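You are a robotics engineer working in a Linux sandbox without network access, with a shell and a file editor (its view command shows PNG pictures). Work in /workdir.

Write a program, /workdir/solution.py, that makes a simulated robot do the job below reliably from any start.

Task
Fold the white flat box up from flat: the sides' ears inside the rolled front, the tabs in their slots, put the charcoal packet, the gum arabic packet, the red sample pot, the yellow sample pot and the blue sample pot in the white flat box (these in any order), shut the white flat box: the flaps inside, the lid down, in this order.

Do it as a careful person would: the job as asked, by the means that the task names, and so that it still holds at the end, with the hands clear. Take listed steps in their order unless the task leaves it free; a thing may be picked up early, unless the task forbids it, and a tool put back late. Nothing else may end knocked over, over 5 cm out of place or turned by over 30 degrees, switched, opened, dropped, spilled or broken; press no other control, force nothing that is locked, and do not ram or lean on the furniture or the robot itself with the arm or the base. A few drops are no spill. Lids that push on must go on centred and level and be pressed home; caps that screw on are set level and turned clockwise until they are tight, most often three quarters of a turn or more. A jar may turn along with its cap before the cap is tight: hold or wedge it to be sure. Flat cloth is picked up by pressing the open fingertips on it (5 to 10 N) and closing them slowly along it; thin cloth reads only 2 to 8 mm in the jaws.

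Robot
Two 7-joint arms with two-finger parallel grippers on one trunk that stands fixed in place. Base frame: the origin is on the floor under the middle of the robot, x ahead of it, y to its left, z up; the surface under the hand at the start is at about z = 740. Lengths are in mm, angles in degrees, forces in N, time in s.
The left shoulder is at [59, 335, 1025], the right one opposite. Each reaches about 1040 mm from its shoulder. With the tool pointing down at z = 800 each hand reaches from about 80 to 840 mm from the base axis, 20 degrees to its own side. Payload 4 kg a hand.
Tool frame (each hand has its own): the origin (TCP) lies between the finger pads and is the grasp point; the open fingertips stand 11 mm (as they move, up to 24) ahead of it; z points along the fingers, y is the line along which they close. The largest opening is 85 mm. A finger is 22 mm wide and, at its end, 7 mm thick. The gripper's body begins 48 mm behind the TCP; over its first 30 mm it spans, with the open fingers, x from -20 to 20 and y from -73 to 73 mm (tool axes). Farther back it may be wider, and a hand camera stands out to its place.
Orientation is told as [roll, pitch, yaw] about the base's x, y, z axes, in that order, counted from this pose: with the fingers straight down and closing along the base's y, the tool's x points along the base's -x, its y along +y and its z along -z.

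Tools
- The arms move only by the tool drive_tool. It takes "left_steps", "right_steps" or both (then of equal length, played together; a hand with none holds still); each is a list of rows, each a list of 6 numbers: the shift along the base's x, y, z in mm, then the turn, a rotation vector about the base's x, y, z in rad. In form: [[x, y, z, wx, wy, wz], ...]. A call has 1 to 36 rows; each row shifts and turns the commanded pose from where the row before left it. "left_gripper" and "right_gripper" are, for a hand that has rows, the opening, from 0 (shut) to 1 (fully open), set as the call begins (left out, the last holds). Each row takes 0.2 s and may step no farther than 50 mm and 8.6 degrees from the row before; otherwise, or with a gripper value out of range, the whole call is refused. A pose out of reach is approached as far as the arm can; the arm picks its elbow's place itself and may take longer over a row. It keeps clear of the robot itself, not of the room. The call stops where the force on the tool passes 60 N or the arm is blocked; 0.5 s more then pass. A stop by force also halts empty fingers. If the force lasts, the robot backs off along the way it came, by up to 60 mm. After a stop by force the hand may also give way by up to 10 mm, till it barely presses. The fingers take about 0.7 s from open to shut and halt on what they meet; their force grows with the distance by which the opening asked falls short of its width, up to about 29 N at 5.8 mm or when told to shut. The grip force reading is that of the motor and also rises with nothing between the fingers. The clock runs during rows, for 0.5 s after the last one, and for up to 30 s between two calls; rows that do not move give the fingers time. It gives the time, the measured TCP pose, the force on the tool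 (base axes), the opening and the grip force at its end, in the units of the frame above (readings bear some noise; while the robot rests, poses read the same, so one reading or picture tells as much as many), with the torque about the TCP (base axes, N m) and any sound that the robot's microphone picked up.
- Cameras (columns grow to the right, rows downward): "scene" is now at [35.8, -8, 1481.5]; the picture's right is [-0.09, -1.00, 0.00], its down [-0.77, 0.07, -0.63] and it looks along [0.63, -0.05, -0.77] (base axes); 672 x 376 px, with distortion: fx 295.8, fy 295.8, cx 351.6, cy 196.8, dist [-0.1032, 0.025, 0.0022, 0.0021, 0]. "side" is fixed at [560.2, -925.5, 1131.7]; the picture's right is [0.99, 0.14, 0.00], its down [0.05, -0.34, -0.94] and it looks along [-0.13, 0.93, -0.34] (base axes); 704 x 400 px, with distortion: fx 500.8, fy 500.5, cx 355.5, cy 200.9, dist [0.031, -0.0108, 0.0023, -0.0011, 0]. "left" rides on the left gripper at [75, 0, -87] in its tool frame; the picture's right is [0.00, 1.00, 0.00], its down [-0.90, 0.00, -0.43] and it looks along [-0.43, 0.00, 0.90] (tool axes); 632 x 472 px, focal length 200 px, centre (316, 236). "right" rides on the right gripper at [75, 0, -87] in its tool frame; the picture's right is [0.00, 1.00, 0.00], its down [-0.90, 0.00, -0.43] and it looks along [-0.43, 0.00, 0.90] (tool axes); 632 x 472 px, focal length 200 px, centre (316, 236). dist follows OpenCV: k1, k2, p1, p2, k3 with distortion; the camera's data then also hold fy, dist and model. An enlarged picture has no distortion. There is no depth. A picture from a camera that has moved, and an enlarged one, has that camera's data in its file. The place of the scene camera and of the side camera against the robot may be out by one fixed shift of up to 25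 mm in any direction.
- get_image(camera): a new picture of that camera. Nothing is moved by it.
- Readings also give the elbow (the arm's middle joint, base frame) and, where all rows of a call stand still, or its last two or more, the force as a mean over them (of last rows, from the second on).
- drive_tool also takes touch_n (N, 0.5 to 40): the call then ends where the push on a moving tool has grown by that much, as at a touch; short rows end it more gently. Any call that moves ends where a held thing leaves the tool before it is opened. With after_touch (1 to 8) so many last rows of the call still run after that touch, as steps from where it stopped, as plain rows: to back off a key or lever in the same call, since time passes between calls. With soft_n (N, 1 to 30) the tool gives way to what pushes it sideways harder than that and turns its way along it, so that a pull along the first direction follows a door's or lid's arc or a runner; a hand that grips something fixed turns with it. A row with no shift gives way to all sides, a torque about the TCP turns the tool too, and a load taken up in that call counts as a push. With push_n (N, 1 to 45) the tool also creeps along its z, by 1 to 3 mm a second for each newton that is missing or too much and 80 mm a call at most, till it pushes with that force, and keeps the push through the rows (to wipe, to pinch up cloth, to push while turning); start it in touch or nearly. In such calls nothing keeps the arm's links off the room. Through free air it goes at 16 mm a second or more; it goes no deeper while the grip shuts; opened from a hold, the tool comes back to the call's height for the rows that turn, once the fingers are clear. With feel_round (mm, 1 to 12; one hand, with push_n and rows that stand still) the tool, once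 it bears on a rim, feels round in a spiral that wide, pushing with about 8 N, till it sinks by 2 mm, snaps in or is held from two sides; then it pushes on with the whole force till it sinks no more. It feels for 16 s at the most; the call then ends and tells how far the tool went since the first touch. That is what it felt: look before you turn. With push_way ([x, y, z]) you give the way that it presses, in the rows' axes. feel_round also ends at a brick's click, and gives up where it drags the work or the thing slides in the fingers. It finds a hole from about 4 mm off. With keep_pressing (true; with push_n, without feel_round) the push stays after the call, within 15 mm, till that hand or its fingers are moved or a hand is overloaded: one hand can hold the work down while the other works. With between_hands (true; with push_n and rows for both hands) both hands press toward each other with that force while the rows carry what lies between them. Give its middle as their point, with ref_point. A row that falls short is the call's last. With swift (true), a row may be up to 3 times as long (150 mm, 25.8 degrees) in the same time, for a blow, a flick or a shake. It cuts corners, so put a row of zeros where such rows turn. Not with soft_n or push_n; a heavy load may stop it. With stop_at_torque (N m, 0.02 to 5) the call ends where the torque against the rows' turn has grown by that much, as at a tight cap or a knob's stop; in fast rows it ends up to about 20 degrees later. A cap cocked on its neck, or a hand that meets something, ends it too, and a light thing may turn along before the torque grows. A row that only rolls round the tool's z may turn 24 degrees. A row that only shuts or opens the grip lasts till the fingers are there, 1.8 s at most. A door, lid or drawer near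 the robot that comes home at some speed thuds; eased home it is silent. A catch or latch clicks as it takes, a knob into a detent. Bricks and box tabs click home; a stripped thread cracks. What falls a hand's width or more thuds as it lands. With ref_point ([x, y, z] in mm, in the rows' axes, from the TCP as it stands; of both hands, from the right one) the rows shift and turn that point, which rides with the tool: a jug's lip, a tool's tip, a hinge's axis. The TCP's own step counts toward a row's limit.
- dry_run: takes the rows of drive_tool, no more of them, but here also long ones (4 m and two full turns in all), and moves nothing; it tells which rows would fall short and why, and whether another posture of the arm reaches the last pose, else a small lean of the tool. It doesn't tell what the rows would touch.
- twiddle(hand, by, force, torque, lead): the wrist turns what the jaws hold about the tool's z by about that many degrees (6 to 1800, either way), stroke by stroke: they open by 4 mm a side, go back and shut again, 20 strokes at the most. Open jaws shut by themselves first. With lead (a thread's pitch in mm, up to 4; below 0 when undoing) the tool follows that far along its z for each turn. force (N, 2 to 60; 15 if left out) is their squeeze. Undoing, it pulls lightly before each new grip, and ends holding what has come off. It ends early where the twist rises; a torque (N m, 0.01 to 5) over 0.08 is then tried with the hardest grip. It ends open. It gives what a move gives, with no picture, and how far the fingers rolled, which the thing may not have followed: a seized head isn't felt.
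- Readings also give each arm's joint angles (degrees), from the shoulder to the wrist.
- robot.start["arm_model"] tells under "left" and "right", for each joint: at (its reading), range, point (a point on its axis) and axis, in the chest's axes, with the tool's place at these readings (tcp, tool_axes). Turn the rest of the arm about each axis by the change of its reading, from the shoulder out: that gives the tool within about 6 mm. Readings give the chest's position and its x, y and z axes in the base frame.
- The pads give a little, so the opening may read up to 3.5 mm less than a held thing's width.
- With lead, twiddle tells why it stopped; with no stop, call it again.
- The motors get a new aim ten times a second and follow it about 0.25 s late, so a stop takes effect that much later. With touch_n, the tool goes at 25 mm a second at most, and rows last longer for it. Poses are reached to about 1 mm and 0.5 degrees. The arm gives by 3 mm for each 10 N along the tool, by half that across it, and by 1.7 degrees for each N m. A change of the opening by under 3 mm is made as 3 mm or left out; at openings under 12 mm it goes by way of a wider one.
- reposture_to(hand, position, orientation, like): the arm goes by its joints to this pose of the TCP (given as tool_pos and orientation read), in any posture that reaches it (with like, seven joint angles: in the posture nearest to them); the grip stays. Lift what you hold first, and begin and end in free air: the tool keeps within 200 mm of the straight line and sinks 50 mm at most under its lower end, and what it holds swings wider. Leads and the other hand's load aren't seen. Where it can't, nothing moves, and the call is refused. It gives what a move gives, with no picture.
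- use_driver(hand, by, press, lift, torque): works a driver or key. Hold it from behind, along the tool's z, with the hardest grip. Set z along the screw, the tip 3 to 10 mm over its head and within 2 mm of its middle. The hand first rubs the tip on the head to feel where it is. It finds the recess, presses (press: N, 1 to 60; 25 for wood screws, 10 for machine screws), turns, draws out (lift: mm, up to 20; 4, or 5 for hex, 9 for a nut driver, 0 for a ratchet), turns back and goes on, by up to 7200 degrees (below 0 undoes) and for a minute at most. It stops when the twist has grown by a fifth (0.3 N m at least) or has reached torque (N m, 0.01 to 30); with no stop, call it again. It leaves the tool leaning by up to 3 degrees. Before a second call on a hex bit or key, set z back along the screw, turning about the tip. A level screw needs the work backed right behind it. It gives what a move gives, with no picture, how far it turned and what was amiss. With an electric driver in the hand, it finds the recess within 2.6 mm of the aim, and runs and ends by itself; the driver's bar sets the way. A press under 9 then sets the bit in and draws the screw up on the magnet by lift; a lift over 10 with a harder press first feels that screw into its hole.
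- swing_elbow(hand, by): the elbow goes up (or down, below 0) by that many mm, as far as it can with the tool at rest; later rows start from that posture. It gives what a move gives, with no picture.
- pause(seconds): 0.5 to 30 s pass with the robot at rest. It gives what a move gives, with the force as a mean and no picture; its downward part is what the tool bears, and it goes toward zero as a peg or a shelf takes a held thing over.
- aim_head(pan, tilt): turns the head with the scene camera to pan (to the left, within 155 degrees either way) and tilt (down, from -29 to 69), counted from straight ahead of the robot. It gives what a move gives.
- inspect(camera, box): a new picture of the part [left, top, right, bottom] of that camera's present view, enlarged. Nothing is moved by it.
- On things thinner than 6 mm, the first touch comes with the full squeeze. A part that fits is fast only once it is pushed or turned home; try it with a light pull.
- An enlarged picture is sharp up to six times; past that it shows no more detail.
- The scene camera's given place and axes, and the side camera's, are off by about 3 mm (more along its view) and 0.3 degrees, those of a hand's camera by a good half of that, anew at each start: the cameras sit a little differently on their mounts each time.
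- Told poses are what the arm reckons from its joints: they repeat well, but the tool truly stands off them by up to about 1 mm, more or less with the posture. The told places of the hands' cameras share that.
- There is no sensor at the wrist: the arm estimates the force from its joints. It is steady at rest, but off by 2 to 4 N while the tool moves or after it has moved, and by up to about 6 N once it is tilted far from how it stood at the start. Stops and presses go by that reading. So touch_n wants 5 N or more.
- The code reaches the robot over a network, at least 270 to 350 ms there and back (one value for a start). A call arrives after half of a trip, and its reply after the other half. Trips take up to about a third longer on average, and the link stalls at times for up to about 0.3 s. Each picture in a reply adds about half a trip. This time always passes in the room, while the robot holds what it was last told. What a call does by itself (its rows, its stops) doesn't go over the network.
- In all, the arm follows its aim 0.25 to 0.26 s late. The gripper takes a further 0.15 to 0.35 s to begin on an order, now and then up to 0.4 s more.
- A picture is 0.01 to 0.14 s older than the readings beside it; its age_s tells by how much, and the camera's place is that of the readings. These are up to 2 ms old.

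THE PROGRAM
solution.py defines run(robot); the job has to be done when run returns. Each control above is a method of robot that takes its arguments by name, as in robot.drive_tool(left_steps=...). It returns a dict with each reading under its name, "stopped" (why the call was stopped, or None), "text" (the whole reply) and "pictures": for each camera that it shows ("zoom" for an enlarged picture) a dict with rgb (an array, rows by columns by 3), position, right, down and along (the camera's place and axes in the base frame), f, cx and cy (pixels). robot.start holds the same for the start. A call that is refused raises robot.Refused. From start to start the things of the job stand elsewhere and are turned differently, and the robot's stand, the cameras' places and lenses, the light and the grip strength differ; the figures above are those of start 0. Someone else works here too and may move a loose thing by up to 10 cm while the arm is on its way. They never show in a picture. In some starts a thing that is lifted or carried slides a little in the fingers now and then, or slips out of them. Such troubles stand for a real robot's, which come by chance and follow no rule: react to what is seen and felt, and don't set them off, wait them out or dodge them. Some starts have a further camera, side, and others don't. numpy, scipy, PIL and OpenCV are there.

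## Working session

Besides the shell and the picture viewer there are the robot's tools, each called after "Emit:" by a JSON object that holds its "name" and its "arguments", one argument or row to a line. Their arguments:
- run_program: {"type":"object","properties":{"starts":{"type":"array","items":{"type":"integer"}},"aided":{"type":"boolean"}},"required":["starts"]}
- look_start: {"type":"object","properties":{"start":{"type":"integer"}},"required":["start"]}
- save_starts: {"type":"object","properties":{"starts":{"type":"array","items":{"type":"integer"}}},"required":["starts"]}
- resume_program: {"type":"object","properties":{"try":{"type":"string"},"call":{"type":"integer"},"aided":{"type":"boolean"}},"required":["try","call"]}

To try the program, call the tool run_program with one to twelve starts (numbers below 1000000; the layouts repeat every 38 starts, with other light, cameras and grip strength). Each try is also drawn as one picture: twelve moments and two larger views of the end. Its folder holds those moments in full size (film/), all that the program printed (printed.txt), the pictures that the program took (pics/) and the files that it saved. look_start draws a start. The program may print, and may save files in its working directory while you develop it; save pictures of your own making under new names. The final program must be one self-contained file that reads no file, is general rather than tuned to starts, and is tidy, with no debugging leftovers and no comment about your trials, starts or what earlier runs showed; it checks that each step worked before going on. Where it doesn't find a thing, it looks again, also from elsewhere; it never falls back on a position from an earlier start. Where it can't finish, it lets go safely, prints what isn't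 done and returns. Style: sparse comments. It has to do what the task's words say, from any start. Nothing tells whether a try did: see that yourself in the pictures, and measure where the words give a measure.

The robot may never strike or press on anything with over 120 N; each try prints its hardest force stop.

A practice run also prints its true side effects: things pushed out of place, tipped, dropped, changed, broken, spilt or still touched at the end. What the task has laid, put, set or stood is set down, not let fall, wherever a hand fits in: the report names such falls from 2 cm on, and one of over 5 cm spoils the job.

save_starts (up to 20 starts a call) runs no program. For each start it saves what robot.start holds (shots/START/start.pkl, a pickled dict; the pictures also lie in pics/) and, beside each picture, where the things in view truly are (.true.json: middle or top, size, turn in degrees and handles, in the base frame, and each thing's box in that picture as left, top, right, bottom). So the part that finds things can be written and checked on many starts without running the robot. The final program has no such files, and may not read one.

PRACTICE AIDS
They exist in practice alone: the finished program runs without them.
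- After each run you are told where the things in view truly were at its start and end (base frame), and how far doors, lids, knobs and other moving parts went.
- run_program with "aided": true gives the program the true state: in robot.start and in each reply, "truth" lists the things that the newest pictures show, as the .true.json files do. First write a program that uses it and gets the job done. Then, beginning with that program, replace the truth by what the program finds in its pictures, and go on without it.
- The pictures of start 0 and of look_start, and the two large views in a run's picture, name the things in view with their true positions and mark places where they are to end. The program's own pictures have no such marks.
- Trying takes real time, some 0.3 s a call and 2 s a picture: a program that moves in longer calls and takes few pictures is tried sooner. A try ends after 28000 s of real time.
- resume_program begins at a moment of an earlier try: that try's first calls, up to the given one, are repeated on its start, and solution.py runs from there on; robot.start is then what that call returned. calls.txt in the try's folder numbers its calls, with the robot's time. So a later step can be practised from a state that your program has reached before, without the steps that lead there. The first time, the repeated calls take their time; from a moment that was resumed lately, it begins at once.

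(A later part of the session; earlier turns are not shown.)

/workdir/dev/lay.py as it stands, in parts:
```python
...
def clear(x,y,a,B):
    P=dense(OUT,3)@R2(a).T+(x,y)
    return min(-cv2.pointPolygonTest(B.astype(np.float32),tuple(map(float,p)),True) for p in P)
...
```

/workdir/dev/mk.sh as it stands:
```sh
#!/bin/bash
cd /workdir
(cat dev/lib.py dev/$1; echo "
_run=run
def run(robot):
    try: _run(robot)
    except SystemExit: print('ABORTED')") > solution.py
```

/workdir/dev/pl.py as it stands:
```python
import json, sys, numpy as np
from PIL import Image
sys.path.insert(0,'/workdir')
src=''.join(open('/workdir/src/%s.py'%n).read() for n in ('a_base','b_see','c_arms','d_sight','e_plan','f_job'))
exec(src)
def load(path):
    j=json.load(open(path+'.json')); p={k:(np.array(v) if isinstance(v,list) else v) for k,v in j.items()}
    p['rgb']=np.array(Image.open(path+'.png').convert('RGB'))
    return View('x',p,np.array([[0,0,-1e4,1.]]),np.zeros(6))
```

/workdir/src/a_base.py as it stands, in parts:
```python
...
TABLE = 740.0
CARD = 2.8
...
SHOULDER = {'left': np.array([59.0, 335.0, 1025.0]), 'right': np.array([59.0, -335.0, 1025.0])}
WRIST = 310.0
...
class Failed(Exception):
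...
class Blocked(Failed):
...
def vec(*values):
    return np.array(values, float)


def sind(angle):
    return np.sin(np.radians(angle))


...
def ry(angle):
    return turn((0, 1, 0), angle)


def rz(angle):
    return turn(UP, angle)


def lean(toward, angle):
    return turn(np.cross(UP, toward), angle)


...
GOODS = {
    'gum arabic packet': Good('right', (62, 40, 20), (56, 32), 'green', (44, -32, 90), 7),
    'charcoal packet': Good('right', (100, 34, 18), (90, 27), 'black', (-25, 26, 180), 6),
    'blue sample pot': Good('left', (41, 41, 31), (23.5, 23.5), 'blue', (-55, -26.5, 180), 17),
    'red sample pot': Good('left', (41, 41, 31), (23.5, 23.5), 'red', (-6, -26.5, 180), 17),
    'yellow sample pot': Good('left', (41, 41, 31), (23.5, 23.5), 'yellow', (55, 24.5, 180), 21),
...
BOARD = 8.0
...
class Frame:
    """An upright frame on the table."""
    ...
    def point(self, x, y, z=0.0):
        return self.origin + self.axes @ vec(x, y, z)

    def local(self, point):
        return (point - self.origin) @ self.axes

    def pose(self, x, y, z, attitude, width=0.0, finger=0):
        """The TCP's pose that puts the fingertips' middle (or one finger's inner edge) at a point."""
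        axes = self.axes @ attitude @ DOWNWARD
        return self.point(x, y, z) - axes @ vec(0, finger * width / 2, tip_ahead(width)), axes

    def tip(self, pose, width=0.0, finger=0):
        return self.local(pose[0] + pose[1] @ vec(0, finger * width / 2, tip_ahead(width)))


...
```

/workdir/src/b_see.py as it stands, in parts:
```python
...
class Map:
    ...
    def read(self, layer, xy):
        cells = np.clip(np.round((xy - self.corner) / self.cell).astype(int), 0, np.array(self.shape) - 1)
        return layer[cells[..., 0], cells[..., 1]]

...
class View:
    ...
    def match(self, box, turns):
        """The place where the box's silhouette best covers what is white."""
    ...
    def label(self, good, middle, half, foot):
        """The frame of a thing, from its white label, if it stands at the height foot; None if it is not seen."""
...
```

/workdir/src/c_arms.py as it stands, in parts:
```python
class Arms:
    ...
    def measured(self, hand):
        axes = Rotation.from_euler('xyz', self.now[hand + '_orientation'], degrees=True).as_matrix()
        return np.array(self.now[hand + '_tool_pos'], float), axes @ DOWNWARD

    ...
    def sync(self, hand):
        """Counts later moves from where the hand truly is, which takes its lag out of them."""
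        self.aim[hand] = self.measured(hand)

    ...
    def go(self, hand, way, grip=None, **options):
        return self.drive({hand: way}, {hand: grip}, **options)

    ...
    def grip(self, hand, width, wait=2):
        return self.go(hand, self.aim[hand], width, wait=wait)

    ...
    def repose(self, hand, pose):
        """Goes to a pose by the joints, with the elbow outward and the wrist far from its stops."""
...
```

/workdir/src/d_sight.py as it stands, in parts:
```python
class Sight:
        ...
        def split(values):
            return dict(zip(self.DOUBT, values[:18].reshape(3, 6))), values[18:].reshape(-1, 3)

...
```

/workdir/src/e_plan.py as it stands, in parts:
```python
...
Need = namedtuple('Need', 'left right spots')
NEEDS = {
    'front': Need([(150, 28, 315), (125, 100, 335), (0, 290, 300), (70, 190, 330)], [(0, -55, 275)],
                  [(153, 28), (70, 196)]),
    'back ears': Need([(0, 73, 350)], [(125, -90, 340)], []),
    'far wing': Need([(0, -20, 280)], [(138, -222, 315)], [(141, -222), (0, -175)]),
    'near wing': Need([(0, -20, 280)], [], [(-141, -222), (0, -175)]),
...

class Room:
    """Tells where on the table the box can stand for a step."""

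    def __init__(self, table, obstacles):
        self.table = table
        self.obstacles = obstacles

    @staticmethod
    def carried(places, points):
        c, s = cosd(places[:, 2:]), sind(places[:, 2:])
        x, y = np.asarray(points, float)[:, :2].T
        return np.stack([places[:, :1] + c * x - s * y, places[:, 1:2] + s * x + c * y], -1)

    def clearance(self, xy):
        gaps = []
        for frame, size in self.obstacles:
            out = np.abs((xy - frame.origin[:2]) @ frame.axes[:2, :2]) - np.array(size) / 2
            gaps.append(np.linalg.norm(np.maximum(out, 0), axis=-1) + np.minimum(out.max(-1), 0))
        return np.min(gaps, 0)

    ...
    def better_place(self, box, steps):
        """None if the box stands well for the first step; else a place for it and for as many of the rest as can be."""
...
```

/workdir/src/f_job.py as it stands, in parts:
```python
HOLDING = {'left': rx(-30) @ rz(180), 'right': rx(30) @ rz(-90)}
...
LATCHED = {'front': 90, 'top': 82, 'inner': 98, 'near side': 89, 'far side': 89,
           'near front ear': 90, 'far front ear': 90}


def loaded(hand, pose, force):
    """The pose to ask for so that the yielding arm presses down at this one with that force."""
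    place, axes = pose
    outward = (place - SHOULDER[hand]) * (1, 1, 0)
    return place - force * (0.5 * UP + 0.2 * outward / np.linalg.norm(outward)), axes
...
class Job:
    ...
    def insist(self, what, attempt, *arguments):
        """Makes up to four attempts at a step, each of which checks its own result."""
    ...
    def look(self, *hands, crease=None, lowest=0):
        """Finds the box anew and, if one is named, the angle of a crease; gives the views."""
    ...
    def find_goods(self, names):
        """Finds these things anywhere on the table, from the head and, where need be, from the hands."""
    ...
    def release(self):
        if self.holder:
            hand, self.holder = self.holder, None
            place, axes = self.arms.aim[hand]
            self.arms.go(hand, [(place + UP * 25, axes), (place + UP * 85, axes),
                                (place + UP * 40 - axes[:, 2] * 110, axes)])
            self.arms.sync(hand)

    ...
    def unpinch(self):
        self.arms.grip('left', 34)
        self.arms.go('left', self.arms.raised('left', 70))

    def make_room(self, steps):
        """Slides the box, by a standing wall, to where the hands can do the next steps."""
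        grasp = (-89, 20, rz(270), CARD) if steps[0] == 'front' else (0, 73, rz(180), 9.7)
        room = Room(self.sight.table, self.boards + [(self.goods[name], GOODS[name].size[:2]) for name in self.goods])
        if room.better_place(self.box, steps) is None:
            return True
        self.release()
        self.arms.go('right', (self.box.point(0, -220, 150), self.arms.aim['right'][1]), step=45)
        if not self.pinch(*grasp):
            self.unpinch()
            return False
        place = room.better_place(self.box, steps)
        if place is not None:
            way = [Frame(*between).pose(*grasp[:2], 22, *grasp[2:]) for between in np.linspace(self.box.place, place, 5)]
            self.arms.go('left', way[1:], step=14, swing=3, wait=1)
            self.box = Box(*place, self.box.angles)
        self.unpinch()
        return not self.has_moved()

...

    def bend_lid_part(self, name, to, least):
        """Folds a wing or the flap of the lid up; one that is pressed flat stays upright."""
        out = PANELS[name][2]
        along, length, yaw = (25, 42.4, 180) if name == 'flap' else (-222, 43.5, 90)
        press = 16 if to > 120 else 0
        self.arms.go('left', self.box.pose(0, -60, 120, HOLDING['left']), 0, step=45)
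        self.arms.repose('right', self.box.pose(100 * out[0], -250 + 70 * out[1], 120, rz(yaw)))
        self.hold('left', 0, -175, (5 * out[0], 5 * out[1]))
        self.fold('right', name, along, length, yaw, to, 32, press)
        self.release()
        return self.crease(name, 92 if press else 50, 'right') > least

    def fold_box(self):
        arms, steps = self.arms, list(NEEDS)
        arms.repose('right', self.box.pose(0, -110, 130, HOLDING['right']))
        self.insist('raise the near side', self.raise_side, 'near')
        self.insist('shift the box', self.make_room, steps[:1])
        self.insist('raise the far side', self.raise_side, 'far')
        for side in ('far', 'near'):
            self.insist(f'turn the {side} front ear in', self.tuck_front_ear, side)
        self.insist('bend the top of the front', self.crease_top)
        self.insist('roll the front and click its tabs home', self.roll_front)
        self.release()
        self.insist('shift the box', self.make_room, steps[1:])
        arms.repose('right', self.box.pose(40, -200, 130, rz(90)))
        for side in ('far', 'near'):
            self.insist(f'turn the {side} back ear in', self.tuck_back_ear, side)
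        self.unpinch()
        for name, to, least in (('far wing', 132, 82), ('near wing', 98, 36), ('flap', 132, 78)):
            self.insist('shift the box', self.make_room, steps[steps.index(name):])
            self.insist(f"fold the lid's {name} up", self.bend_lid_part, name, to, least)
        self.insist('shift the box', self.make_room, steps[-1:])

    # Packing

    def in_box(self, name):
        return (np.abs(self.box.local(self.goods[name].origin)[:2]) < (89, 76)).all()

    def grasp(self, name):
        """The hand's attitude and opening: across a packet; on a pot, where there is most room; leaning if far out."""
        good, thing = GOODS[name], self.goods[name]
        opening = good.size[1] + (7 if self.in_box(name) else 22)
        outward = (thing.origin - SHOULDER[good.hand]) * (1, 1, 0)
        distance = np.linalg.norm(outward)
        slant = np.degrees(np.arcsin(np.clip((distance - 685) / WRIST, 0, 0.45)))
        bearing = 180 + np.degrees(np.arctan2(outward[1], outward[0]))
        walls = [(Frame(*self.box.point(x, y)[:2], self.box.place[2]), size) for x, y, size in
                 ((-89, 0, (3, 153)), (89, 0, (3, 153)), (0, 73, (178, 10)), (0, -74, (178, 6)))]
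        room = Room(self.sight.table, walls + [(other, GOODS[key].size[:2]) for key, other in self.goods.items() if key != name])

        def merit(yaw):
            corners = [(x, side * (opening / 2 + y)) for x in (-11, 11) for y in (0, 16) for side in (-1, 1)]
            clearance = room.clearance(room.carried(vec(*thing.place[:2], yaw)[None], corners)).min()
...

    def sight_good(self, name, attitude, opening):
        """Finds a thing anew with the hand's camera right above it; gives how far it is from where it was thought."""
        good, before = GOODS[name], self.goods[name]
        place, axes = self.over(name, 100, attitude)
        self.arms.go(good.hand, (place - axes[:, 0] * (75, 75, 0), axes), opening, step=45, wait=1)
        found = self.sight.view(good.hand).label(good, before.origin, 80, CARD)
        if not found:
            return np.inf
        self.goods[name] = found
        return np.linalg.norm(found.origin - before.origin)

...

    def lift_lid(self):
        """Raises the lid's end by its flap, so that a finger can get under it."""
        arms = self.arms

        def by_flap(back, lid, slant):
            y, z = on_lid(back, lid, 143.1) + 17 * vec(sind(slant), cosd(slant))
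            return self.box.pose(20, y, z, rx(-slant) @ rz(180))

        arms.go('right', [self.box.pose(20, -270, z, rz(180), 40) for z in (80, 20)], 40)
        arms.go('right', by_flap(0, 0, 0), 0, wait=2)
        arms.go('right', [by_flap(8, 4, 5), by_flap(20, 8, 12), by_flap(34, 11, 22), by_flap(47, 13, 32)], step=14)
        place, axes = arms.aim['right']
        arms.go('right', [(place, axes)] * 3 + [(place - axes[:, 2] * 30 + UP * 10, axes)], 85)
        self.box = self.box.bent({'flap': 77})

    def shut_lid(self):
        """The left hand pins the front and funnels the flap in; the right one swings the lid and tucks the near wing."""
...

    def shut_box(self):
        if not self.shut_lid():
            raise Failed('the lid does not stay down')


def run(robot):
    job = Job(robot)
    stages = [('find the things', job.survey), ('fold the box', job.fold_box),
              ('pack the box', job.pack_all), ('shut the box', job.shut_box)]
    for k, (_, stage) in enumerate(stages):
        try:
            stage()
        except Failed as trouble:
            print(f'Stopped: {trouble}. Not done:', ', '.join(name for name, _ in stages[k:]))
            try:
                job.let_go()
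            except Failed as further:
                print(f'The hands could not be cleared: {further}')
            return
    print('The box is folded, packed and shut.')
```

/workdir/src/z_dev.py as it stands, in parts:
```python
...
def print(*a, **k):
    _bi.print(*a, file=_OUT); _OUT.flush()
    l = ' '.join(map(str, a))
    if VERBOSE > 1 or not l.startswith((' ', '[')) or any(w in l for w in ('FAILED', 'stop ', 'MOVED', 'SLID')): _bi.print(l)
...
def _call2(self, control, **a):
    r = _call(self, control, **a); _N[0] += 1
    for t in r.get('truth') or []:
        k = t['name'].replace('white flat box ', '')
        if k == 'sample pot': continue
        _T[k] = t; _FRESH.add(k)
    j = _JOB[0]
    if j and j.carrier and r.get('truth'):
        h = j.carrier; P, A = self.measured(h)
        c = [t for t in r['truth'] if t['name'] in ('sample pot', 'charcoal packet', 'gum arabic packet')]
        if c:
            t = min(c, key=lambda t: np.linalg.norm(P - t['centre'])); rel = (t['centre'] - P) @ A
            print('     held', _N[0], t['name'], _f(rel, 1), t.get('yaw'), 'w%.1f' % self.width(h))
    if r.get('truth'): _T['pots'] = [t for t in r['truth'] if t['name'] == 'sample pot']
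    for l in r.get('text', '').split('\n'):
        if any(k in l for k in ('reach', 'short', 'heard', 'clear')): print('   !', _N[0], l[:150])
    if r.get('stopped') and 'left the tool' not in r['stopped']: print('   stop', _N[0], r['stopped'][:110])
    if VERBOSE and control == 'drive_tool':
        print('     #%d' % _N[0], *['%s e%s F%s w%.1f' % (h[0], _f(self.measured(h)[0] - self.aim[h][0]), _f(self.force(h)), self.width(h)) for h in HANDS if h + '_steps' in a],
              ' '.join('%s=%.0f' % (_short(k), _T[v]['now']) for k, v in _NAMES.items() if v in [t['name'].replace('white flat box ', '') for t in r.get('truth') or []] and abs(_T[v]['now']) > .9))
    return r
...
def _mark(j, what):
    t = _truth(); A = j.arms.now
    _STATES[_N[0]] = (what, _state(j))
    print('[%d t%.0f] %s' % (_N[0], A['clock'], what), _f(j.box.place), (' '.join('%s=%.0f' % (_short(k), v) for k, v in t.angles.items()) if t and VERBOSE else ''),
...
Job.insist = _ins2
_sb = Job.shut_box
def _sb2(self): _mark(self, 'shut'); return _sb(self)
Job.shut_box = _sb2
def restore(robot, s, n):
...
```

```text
put the blue sample pot in the box: it slipped out of the fingers
   stop 300 stopped in row 16 (left hand): the force on the tool changed by as much as was asked; the commanded pose now l
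The box is folded, packed and shut.

start 56: the program ran to its end; ended at 647 s after 321 calls; force stops 0; side effects: none; picture: runs/059_start56/film.png
truly, at the start (base frame, mm): white flat box middle [546.0, 148.0, 741.0], turned 164.0 degrees; charcoal packet middle [665.0, -288.0, 757.0], turned -74.0 degrees; white flat box inside top [546.0, 147.0, 743.0], turned 164.0 degrees; gum arabic packet middle [564.0, -318.0, 758.0], turned -74.0 degrees; sample pot middle [644.0, 562.0, 763.0], turned -30.0 degrees; sample pot middle [604.0, 493.0, 763.0], turned -30.0 degrees; sample pot middle [564.0, 424.0, 763.0], turned -30.0 degrees; white flat box left lid wing middle [589.0, -75.0, 741.0], turned to 0.0 degrees (shut 90.0, open 0.0); white flat box lid flap middle [464.0, -132.0, 741.0], turned to 0.0 degrees (shut 90.0, open 0.0); white flat box lid middle [490.0, -43.0, 741.0], turned to 0.0 degrees (shut 90.0, open 0.0); white flat box left back ear middle [628.0, 19.0, 741.0], turned to 0.0 degrees (shut 90.0, open 0.0); white flat box back wall middle [517.0, 50.0, 741.0], turned to -0.0 degrees (shut 90.0, open 0.0); white flat box right lid wing middle [390.0, -17.0, 741.0], turned to 0.0 degrees (shut 90.0, open 0.0); white flat box right front ear middle [465.0, 279.0, 741.0], turned to -0.0 degrees (shut 90.0, open 0.0); white flat box inner wall middle [591.0, 302.0, 741.0], turned to -0.0 degrees (shut 90.0, open 0.0); white flat box wall top middle [583.0, 274.0, 741.0], turned to -0.0 degrees (shut 90.0, open 0.0)
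truly, at the end (base frame, mm): white flat box middle [534.0, 149.0, 741.0], turned 177.0 degrees; charcoal packet middle [509.0, 172.0, 752.0], turned -3.0 degrees; white flat box inside top [534.0, 147.0, 743.0], turned 177.0 degrees; gum arabic packet middle [577.0, 113.0, 753.0], turned -94.0 degrees; sample pot middle [527.0, 122.0, 758.0], turned -55.0 degrees; sample pot middle [591.0, 170.0, 758.0], turned -50.0 degrees; sample pot middle [477.0, 125.0, 758.0], turned -44.0 degrees; white flat box wall top middle [538.0, 222.0, 793.0], turned to 82.5 degrees (shut 90.0, open 0.0); white flat box front wall middle [538.0, 226.0, 767.0], turned to 89.5 degrees (shut 90.0, open 0.0); white flat box inner wall middle [538.0, 219.0, 768.0], turned to 96.7 degrees (shut 90.0, open 0.0); jar board middle [604.0, 493.0, 744.0], turned -30.0 degrees; white flat box lid flap middle [538.0, 215.0, 765.0], turned to 89.9 degrees (shut 90.0, open 0.0); white flat box left front ear middle [598.0, 219.0, 767.0], turned to 89.6 degrees (shut 90.0, open 0.0); white flat box right front ear middle [478.0, 226.0, 767.0], turned to 89.6 degrees (shut 90.0, open 0.0); white flat box back wall middle [529.0, 73.0, 767.0], turned to 90.5 degrees (shut 90.0, open 0.0); white flat box lid middle [533.0, 145.0, 789.0], turned to 92.2 degrees (shut 90.0, open 0.0)
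truly, parts that move: white flat box left lid wing turns from 90 (shut) to 0 (open) degrees: 0 at the start, 0 to 172 on the way, 92.6 at the end; white flat box lid flap turns from 90 (shut) to 0 (open) degrees: 0 at the start, 0 to 169.9 on the way, 89.9 at the end; white flat box lid turns from 90 (shut) to 0 (open) degrees: 0 at the start, -2.6 to 92.2 on the way, 92.2 at the end; white flat box left back ear turns from 90 (shut) to 0 (open) degrees: 0 at the start, -53.5 to 158.4 on the way, 85.8 at the end; white flat box back wall turns from 90 (shut) to 0 (open) degrees: -0 at the start, -0.7 to 90.5 on the way, 90.5 at the end; white flat box right lid wing turns from 90 (shut) to 0 (open) degrees: 0 at the start, 0 to 102 on the way, 87.9 at the end; white flat box right front ear turns from 90 (shut) to 0 (open) degrees: -0 at the start, -40.5 to 159.1 on the way, 89.6 at the end; white flat box inner wall turns from 90 (shut) to 0 (open) degrees: -0 at the start, -1.4 to 108.3 on the way, 96.7 at the end
   stop 230 stopped in row 16 (right hand): the force on the tool changed by as much as was asked; the commanded pose now 
The box is folded, packed and shut.
```

```bash
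cd /workdir; for s in 45 49 53 55; do echo "== $s"; grep -B9 -A16 "slipped" runs/059_start$s/dev.txt | cut -c1-100 | sed 's/front=.*//; s/top=.*//; s/flap=.*//'; done; grep -h held runs/058*/dev.txt runs/059*/dev.txt | awk '{print}' | python3 -c "
import sys,re,numpy as np
R={}
for l in sys.stdin:
    m=re.match(r'\s*held \d+ (\w+).*\((.*)\) ',l); R.setdefault(m[1],[]).append([float(x) for x in m[2].split()])
for k,v in R.items(): v=np.array(v); print(k,len(v),np.percentile(v,[0,2,50,98,100],axis=0).T.round(1).tolist())"
```

```text
== 45
   sight 224 gum arabic packet shift 2.0 (626.9 -420.4 110.4) err (-1.1 -1.4) yaw -69.0 foot 8.0
     #225 r e(0 -1 -1) F(-1 0 1) w63.2 
   footing 8.0 
     #227 r e(-0 0 0) F(-0 0 2) w63.2 
     #228 r e(0 1 1) F(-1 -0 0) w40.0 
     held 229 gum arabic packet (-0.6 0.4 19.6) -69.0 w40.0
     #229 r e(-0 1 0) F(-1 -1 -1) w40.0 
     held 230 gum arabic packet (39.8 -0.1 92.3) -89.0 w3.6
     #230 r e(7 -85 -0) F(-0 -1 0) w3.6 
put the gum arabic packet in the box: it slipped out of the fingers
     #231 l e(0 -0 0) F(-1 1 -2) w20.0 
     #232 l e(0 -0 -0) F(-0 2 -1) w20.0 
     #233 r e(0 0 0) F(-1 -1 1) w20.0 
     #234 r e(-0 -0 0) F(-0 -0 -2) w20.0 
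   look 235 (548.3 50.5 1.8) err (-0.7 1.5 -0.2) share 0.73 0.1s
     #236 r e(-0 -0 -1) F(-2 -0 -0) w62.4 
   sight 237 gum arabic packet shift inf (626.9 -420.4 110.4) err (22.9 -314.4) yaw -89.0 foot 3.0
     #239 r e(0 1 -1) F(-1 -0 -1) w62.4 
   sight 240 gum arabic packet shift 5.6 (604.3 -105.6 91.1) err (0.3 0.4) yaw -89.0 foot 3.0
     #241 r e(0 -0 -0) F(-1 0 -0) w62.4 
   footing 8.0 
   stop 243 stopped in row 9 (right hand): the force on the tool changed by as much as was asked; th
     #243 r e(2 1 17) F(1 0 2) w62.4 
     #244 r e(-2 -0 0) F(0 -0 -2) w62.4 
   FAILED ATTEMPT 244 put the gum arabic packet in the box
   look 245 (548.3 50.5 1.7) err (-0.7 1.5 -0.3) share 0.78 0.1s
== 49
   look 275 (535.2 121.5 -0.6) err (0.2 1.5 -0.6) share 0.78 0.1s
     #276 l e(1 0 1) F(0 2 0) w63.2 
   sight 277 yellow sample pot shift 0.3 (580.2 383.6 90.0) err (0.2 1.6) yaw -89.0 foot 8.0
     #278 l e(1 -0 -0) F(0 -0 0) w63.2 
   footing 8.0 
     #280 l e(0 0 1) F(-0 1 0) w63.2 
     #281 l e(0 0 1) F(-0 2 -0) w40.8 
     held 282 sample pot (-1.0 0.0 93.6) -99.0 w5.3
     #282 l e(0 -0 -2) F(0 0 -1) w5.3 
put the yellow sample pot in the box: it slipped out of the fingers
     #283 l e(0 -0 0) F(-0 -0 -1) w20.1 
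     #284 l e(-0 0 -0) F(-1 0 -2) w20.1 
     #285 r e(0 0 0) F(0 1 0) w47.3 
     #286 r e(-0 -0 0) F(2 0 -0) w47.3 
   look 287 (535.1 121.3 -0.6) err (0.1 1.3 -0.6) share 0.83 0.1s
     #288 l e(0 0 -0) F(0 0 -0) w63.2 
   sight 289 yellow sample pot shift 1.1 (579.6 384.5 90.0) err (-0.4 1.5) yaw -99.0 foot 8.0
     #290 l e(1 -0 -0) F(-1 0 0) w63.2 
   footing 8.0 
     #292 l e(-1 0 -0) F(0 1 1) w63.2 
     #293 l e(0 0 1) F(-1 0 3) w39.6 
     held 294 sample pot (-0.8 0.1 28.3) -99.0 w39.6
     #294 l e(0 1 0) F(1 -1 -0) w39.6 
     held 295 sample pot (-0.4 -0.7 28.8) -106.0 w39.6
     #295 l e(0 0 -0) F(0 1 -2) w39.6 
     held 296 sample pot (-0.6 -0.6 28.9) -106.0 w39.6
== 53
   sight 298 yellow sample pot shift 0.9 (553.7 295.1 90.0) err (-0.3 0.1) yaw -90.0 foot 8.0
     #299 l e(0 1 1) F(1 0 0) w63.2 
   footing 8.0 
     #301 l e(-1 -0 -0) F(1 1 1) w63.2 
     #302 l e(-1 0 0) F(1 1 2) w40.8 
     held 303 sample pot (1.5 0.4 28.0) -90.0 w40.8
     #303 l e(-0 -1 0) F(-0 -0 1) w40.8 
     held 304 sample pot (10.0 -38.1 103.4) -69.0 w0.0
     #304 l e(-7 53 -1) F(1 0 2) w0.0 
put the yellow sample pot in the box: it slipped out of the fingers
     #305 l e(-0 0 -0) F(1 0 2) w20.0 
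     #306 l e(-0 0 -0) F(1 -1 2) w20.0 
     #307 r e(0 0 0) F(-0 -0 -1) w47.2 
     #308 r e(-0 -0 0) F(-1 1 -1) w47.2 
   look 309 (530.3 20.2 -0.2) err (1.3 0.2 -0.2) share 0.86 0.1s
     #310 l e(-0 -0 0) F(2 -1 3) w62.8 
   sight 311 yellow sample pot shift inf (553.7 295.1 90.0) err (-34.3 159.1) yaw -69.0 foot 0.0
     #313 l e(0 -0 0) F(-1 -0 2) w62.8 
   sight 314 yellow sample pot shift 6.4 (587.4 136.3 90.0) err (-0.6 0.3) yaw -69.0 foot 0.0
     #315 l e(0 1 0) F(-1 2 2) w62.8 
   footing 0.0 
     #317 l e(0 -1 -1) F(-1 1 1) w62.8 
     #318 l e(0 -1 -0) F(-1 1 1) w40.8 
     held 319 sample pot (-1.2 0.0 27.1) -69.0 w40.8
     #319 l e(-0 -0 0) F(2 0 -0) w40.8 
     held 320 sample pot (-1.3 0.1 27.2) 1.0 w40.8
== 55
   sight 277 blue sample pot shift 1.3 (575.3 421.7 135.0) err (0.3 0.7) yaw -77.0 foot 8.0
     #278 l e(-0 1 0) F(-0 -0 -0) w63.6 
   footing 8.0 
     #280 l e(-1 -0 1) F(-0 -0 1) w63.6 
     #281 l e(-1 -0 1) F(-1 0 1) w40.7 
     held 282 sample pot (0.4 0.3 25.8) -76.0 w40.7
     #282 l e(-1 -0 1) F(1 0 -2) w40.7 
     held 283 sample pot (34.8 -29.5 100.7) -41.0 w0.0
     #283 l e(57 163 1) F(-0 -0 -0) w0.0 
put the blue sample pot in the box: it slipped out of the fingers
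     #284 l e(0 0 -0) F(-0 -0 -0) w20.0 
     #285 l e(0 -0 -0) F(-1 -0 -1) w20.0 
     #286 r e(0 0 0) F(1 1 2) w47.7 
     #287 r e(-0 -0 -0) F(-1 -1 2) w47.7 
   look 288 (516.9 162.6 13.3) err (-0.1 2.6 -0.7) share 0.92 0.1s
     #289 l e(-1 -0 -1) F(-0 -2 -0) w63.3 
   sight 290 blue sample pot shift inf (575.3 421.7 135.0) err (-77.7 -17.3) yaw -77.0 foot 8.0
     #292 l e(0 -0 -1) F(-0 1 -1) w63.3 
   sight 293 blue sample pot shift 7.3 (554.2 322.7 90.0) err (-0.8 0.7) yaw -41.0 foot 0.0
     #294 l e(0 0 -0) F(-0 1 0) w63.3 
   footing 0.0 
     #296 l e(-0 -1 0) F(-1 -0 -0) w63.3 
     #297 l e(-0 -1 1) F(-0 -0 -0) w40.3 
     held 298 sample pot (0.9 -0.3 24.1) -42.0 w40.3
     #298 l e(0 -0 0) F(-0 -0 -1) w40.3 
     held 299 sample pot (0.8 -0.4 24.3) -27.0 w40.3
gum 59 [[-1.7, -1.7, -0.2, 1.5, 39.8], [-1.2, -1.1, 0.0, 1.2, 1.2], [18.1, 18.5, 19.7, 25.1, 92.3]]
charcoal 57 [[-3.1, -2.7, -0.7, 0.8, 1.1], [-1.0, -0.9, 0.0, 0.9, 1.0], [19.4, 19.4, 20.3, 24.0, 24.0]]
sample 176 [[-1.9, -1.6, -0.1, 1.8, 34.8], [-38.1, -0.8, -0.0, 0.8, 0.8], [22.7, 22.8, 24.4, 29.4, 103.4]]
```

View /workdir/runs/059_start45/film.png

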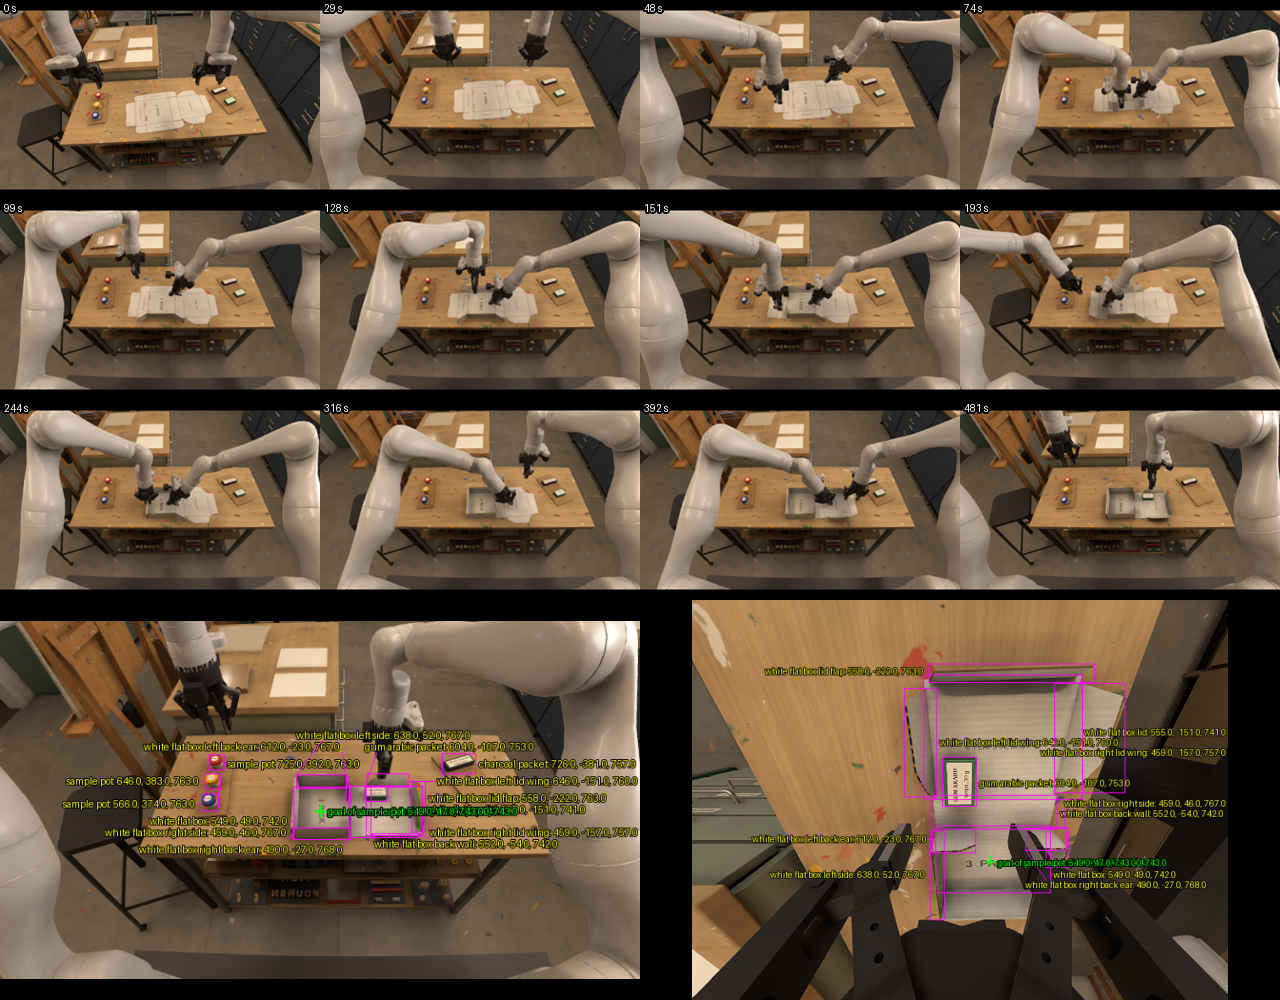

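```bash
cd /workdir; cp -r src /tmp/src_bak2; python3 - <<'EOF'
p='src/e_plan.py'; s=open(p).read()
old=s[s.index("    'far wing': Need"):s.index("}\n\n\nclass Room")]
new='''    'packing': Need([(55, 25, 430)], [(44, -32, 420), (-25, 26, 420)], []),
    'far wing': Need([(0, -20, 280)], [(138, -222, 315)], [(141, -222), (0, -175)]),
    'near wing': Need([(0, -20, 280)], [], [(-141, -222), (0, -175)]),
    'flap': Need([(0, -20, 280)], [(25, -325, 315)], [(25, -326), (0, -175)]),
    'shutting': Need([(55, 25, 430)], [(44, -32, 420), (-25, 26, 420)], [(0, -290)]),
'''
s=s.replace(old,new); open(p,'w').write(s)

p='src/f_job.py'; s=open(p).read()
s=s.replace("""           'near front ear': 90, 'far front ear': 90}
""","""           'near front ear': 90, 'far front ear': 90}
WALLS = [((-89, 0), (3, 153)), ((89, 0), (3, 153)), ((0, 73), (178, 10)), ((-60, -74), (58, 5)), ((60, -74), (58, 5))]
CARRY = 70

# thing: its frame, turned as the hand is; along: how far from its middle it is taken
Grasp = namedtuple('Grasp', 'thing along tilt opening')
""")
old=s[s.index("    def make_room(self, steps):"):s.index("        if room.better_place(self.box, steps) is None:")]
new='''    def make_room(self, step):
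        """Slides the box, by a standing wall, to where the hands can do this step and, if may be, the later ones."""
        steps = list(NEEDS)[list(NEEDS).index(step):]
        steps, grasp = (steps[:1], (-89, 20, rz(270), CARD)) if step == 'front' else (steps, (0, 73, rz(180), 9.7))
        room = Room(self.sight.table, self.boards + [(thing, GOODS[name].size[:2]) for name, thing in self.goods.items()])
'''
s=s.replace(old,new)
old=s[s.index("    def bend_lid_part(self"):s.index("    def sight_good(self")]
bend=s[s.index("    def bend_lid_part(self"):s.index("    def fold_box(self):")]
new='''    def fold_box(self):
        arms = self.arms
        arms.repose('right', self.box.pose(0, -110, 130, HOLDING['right']))
        self.insist('raise the near side', self.raise_side, 'near')
        self.insist('shift the box', self.make_room, 'front')
        self.insist('raise the far side', self.raise_side, 'far')
        for side in ('far', 'near'):
            self.insist(f'turn the {side} front ear in', self.tuck_front_ear, side)
        self.insist('bend the top of the front', self.crease_top)
        self.insist('roll the front and click its tabs home', self.roll_front)
        self.release()
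        self.insist('shift the box', self.make_room, 'back ears')
        arms.repose('right', self.box.pose(40, -200, 130, rz(90)))
        for side in ('far', 'near'):
            self.insist(f'turn the {side} back ear in', self.tuck_back_ear, side)
        self.unpinch()

    # Packing

    def in_box(self, name):
        return (np.abs(self.box.local(self.goods[name].origin)[:2]) < (89, 76)).all()

    def grasp(self, name):
        """Across a packet or round a pot, where the fingers have most room; leaning if it is far out."""
        good, thing = GOODS[name], self.goods[name]
        length, width, _ = good.size
        outward = (thing.origin - SHOULDER[good.hand]) * (1, 1, 0)
        distance = np.linalg.norm(outward)
        slant = np.degrees(np.arcsin(np.clip((distance - 685) / WRIST, 0, 0.45)))
        bearing = 180 + np.degrees(np.arctan2(outward[1], outward[0]))
        obstacles = [(Frame(*self.box.point(*xy)[:2], self.box.place[2]), size) for xy, size in WALLS]
        # The thick part of a finger passes over what is low.
        obstacles += [(other, np.array(GOODS[key].size[:2]) - 18 * (GOODS[key].size[2] < good.pinch + 5))
                      for key, other in self.goods.items() if key != name]
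        room = Room(self.sight.table, obstacles)

        def gap(yaw, along):
            pads = [(along + x, y * width / 2) for x in (-11, 0, 11) for y in (-1, 1)]
            return min(room.clearance(room.carried(vec(*thing.place[:2], yaw)[None], pads)).min(), 27)

        if length == width:
            choices = [(bearing + by, 0, abs(by) * (0.02 + 0.05 * slant)) for by in range(-85, 86, 5)]
        else:
            choices = [((thing.place[2] - 70) % 180 + 70, along, 0.2 * abs(along))
                       for along in np.linspace(-1, 1, 9) * (length / 2 - 14)]
        yaw, along, _ = max(choices, key=lambda choice: gap(*choice[:2]) - choice[2])
        return Grasp(Frame(*thing.place[:2], yaw), along, lean(-outward @ rz(yaw) / distance, slant),
                     width + np.clip(2 * gap(yaw, along) - 32, 7, 22))

    @staticmethod
    def over(name, grasp, z):
        return grasp.thing.pose(grasp.along, 0, z, grasp.tilt, GOODS[name].size[1])

'''
s=s.replace(old,new)
old=s[s.index("    def sight_good(self"):s.index("    def lift_lid(self")]
new='''    def sight_good(self, name, grasp):
        """Finds a thing anew with the hand's camera right above it; gives how far it is from where it was thought."""
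        good, before = GOODS[name], self.goods[name]
        self.arms.go(good.hand, self.over(name, grasp._replace(along=75), 100), grasp.opening, step=45, wait=1)
        found = self.sight.view(good.hand).label(good, before.origin, 80, CARD)
        if not found:
            return np.inf
        self.goods[name] = found
        return np.linalg.norm(found.origin - before.origin)

    def footing(self, name):
        """The height of a thing's foot, from the parallax just before the grasp; None if it is no longer there."""
        good, thing = GOODS[name], self.goods[name]
        view = self.sight.view(good.hand)
        found = view.label(good, thing.origin, 70, CARD)
        if not found:
            return CARD if self.in_box(name) else None
        slope = (found.origin - view.eye)[:2] / (TABLE + CARD + good.size[2] - view.eye[2])
        misses = {foot: np.linalg.norm((found.origin - thing.origin)[:2] + slope * (foot - CARD))
                  for foot in (np.arange(CARD, 26, 4) if self.in_box(name) else (0.0, BOARD))}
        foot = min(misses, key=misses.get)
        turned = abs(sind(found.place[2] - thing.place[2])) * (good.size[0] - good.size[1])
        return foot if misses[foot] + turned < 6 else None

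    def pick(self, name):
        """Grips a thing; gives the grasp and the fingertips' height over its foot, or None if it was not got."""
        arms, good = self.arms, GOODS[name]
        hand, (_, width, height) = good.hand, good.size
        for _ in range(5):
            shift = self.sight_good(name, self.grasp(name))
            if shift == np.inf:
                self.find_goods([name])
            if shift > 20:
                continue
            grasp = self.grasp(name)
            arms.go(hand, [self.over(name, grasp, z) for z in (85, 62)], grasp.opening, wait=1)
            foot = self.footing(name)
            if foot is not None:
                break
            arms.go(hand, self.over(name, grasp, 100))
        else:
            raise Failed(f'the {name} is not seen from close by')
        arms.sync(hand)
        # Close to a wall, the finger has to wedge its way in.
        arms.go(hand, self.over(name, grasp, foot + good.pinch), step=5, touch_n=8 if grasp.opening > width + 8 else 16)
        pinch = grasp.thing.tip(arms.measured(hand), width)[2] - foot
        if pinch < height - 6:
            arms.grip(hand, 0, wait=3)
            if abs(arms.width(hand) - width) < 3.5:
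                self.carrier = hand
                return grasp, pinch
            arms.grip(hand, grasp.opening)
        arms.go(hand, self.over(name, grasp, 100))
        return None

    def pack(self, name):
        arms, good = self.arms, GOODS[name]
        hand, width, (x, y, yaw) = good.hand, good.size[1], good.slot
        self.look()
        picked = self.pick(name)
        if not picked:
            return False
        grasp, pinch = picked
        yaw += self.box.place[2]
        slot = Grasp(Frame(*self.box.point(x, y)[:2], yaw + 180 * (yaw < 70)), grasp.along,
                     ry(-np.degrees(np.arcsin(grasp.tilt[2, 0]))), width + 5)
        lifted, above = (self.over(name, where, CARRY + pinch) for where in (grasp, slot))
        try:
            arms.go(hand, lifted, step=25, carrying=True)
            arms.go(hand, above, step=45, wait=1, carrying=True)
            arms.sync(hand)
            arms.go(hand, self.over(name, slot, 2 + pinch), step=5, wait=1, touch_n=8, carrying=True)
            if slot.thing.tip(arms.measured(hand), width)[2] > 17 + pinch:
                arms.go(hand, [above, lifted], carrying=True)
                raise Blocked('it does not go down into its place')
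        except Slipped:
            self.carrier = None
            raise
        self.carrier = None
        arms.grip(hand, slot.opening)
        arms.go(hand, self.over(name, slot, 100), step=20)
        self.goods[name] = slot.thing
        return self.sight_good(name, slot) < 6

    def pack_box(self):
        arms = self.arms
        self.insist('shift the box', self.make_room, 'packing')
        arms.repose('left', self.box.pose(0, 280, 150, rz(180)))
        arms.repose('right', self.box.pose(0, -150, 150, rz(90)))
        for hand, y in (('right', -280), ('left', 180)):
            for name, good in GOODS.items():
                if good.hand == hand:
                    self.insist(f'put the {name} in the box', self.pack, name)
            arms.repose(hand, self.box.pose(20, y, 150, rz(180)))
        self.goods.clear()

    # Shutting

'''+bend
s=s.replace(old,new)
old=s[s.index("    def shut_box(self):"):s.index("def run(robot):")]
new='''    def shut_box(self):
        for name, to, least in (('far wing', 132, 82), ('near wing', 98, 36), ('flap', 132, 78)):
            self.insist('shift the box', self.make_room, name)
            self.insist(f"fold the lid's {name} up", self.bend_lid_part, name, to, least)
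        self.insist('shift the box', self.make_room, 'shutting')
        self.arms.repose('left', self.box.pose(20, 180, 150, rz(270)))
        self.arms.repose('right', self.box.pose(20, -280, 150, rz(180)))
        if not self.shut_lid():
            raise Failed('the lid does not stay down')


'''
s=s.replace(old,new)
s=s.replace("job.pack_all","job.pack_box")
open(p,'w').write(s)
p='src/z_dev.py'; s=open(p).read()
s=s.replace("""_sb = Job.shut_box
def _sb2(self): _mark(self, 'shut'); return _sb(self)
Job.shut_box = _sb2""","""_sb = Job.shut_lid
def _sb2(self): _mark(self, 'shut'); return _sb(self)
Job.shut_lid = _sb2""")
s=s.replace("if r.get('stopped') and 'left the tool' not in r['stopped']: print('   stop',","if r.get('stopped') and 'left the tool' not in r['stopped']: print('   touch' if 'as was asked' in r['stopped'] else '   stop',")
open(p,'w').write(s)
EOF
grep -n "^\[" runs/059_start45/dev.txt | cut -c1-90; python3 - <<'EOF'
exec(open('/workdir/dev/pl.py').read())
for yaw in (90,180,250):
    f=Frame(0,0,yaw); p,a=f.pose(75,0,100,np.eye(3),40); print(yaw,(p+a@vec(75,0,-87)).round())
EOF
```

```text
3:[19 t42] raise the near side (600 23 6)  j7 (-25 72) elb (311 320 1362) (393 -435 1260)
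22:[37 t78] shift the box (603 24 4) Ns=82 Nfe=-35 Nbe=-35 j7 (-144 71) elb (326 229 1335)
33:[47 t94] raise the far side (556 46 -0) Ns=82 Nfe=-34 Nbe=-35 j7 (-138 81) elb (309 259
52:[65 t128] turn the far front ear in (555 48 1) Ns=82 Nfe=-34 Nbe=-35 Fs=82 Ffe=-34 Fbe=
60:[72 t140] turn the near front ear in (555 49 2) Ns=82 Nfe=-34 Nbe=-35 Fs=82 Ffe=85 Fbe=
68:[79 t152] bend the top of the front (555 49 2) Ns=83 Nfe=85 Nbe=-35 Fs=82 Ffe=85 Fbe=-3
100:[109 t210] roll the front and click its tabs home (553 47 2) front=1 top=61 inner=2 Ns
124:[131 t254] shift the box (553 48 2) front=90 top=80 inner=99 Ns=89 Nfe=90 Nbe=-35 Fs=8
125:[132 t265] turn the far back ear in (553 48 2) front=90 top=80 inner=99 Ns=89 Nfe=90 N
138:[144 t284] turn the near back ear in (552 46 2) front=90 top=81 inner=99 Ns=89 Nfe=90 
149:[154 t304] shift the box (552 46 3) front=90 top=81 inner=98 Ns=89 Nfe=90 Nbe=89 Fs=89
150:[154 t304] fold the lid's far wing up (552 46 3) front=90 top=81 inner=98 Ns=89 Nfe=90
171:[174 t338] shift the box (554 47 2) front=90 top=81 inner=98 Ns=89 Nfe=90 Nbe=89 Fs=89
172:[174 t338] fold the lid's near wing up (554 47 2) front=90 top=81 inner=98 Ns=89 Nfe=9
194:[194 t372] shift the box (548 49 2) front=90 top=81 inner=98 Ns=89 Nw=52 Nfe=90 Nbe=89
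195:[194 t372] fold the lid's flap up (548 49 2) front=90 top=81 inner=98 Ns=89 Nw=52 Nfe=
216:[214 t410] shift the box (549 49 2) front=90 top=81 inner=98 flap=90 Ns=89 Nw=52 Nfe=9
218:[221 t419] put the gum arabic packet in the box (549 49 2) front=90 top=81 inner=98 fl
90 [  0.   0. 949.]
180 [  0.   0. 949.]
250 [  0.   0. 949.]
```

```bash
cd /workdir; ls; wc -l src/*.py; cat src/mk.sh; cat dev/ex.sh
```

```text
__pycache__
dev
dev.txt
geo.py
m0.png
m1.png
pics
runs
shots
solution.py
src
start0
t.png
  160 src/a_base.py
  247 src/b_see.py
  123 src/c_arms.py
  116 src/d_sight.py
   78 src/e_plan.py
  636 src/f_job.py
  117 src/z_dev.py
 1477 total
#!/bin/bash
# mk.sh clean | mk.sh dev VERBOSE [experiment.py]
cd /workdir/src
cat a_base.py b_see.py c_arms.py d_sight.py e_plan.py f_job.py > /workdir/solution.py
if [ "$1" = dev ]; then echo "VERBOSE=$2" >> /workdir/solution.py; cat z_dev.py $3 >> /workdir/solution.py; fi
python3 -m py_compile /workdir/solution.py && wc -l /workdir/solution.py
#!/bin/bash
# ex.sh RUN STATECALL STARTCALL VERBOSE < body   (body: lines of experiment(robot) with j defined)
cd /workdir
python3 - "$@" > /tmp/exp_head.py <<'PY'
import pickle,sys
L,S=pickle.load(open(f'runs/{sys.argv[1]}/log.pkl','rb'))
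print('_S =',repr(S[int(sys.argv[2])][1]))
import glob,json
f=sorted(glob.glob(f'runs/{sys.argv[1]}/pics/*_scene.json'))[-1]; J=json.load(open(f))
from PIL import Image
w,h=Image.open(f[:-4]+'png').size
print('_OV = {k: np.array(v) if isinstance(v, list) else v for k, v in',repr(J),'.items()}; _OV["rgb"] = np.zeros((%d,%d,3))'%(h,w))
print('def experiment(robot):\n    j = restore(robot,_S,%s); arms = j.arms'%sys.argv[3])
PY
cat /tmp/exp_head.py > /tmp/exp.py; sed 's/^/    /' >> /tmp/exp.py
src/mk.sh dev $4 /tmp/exp.py
```

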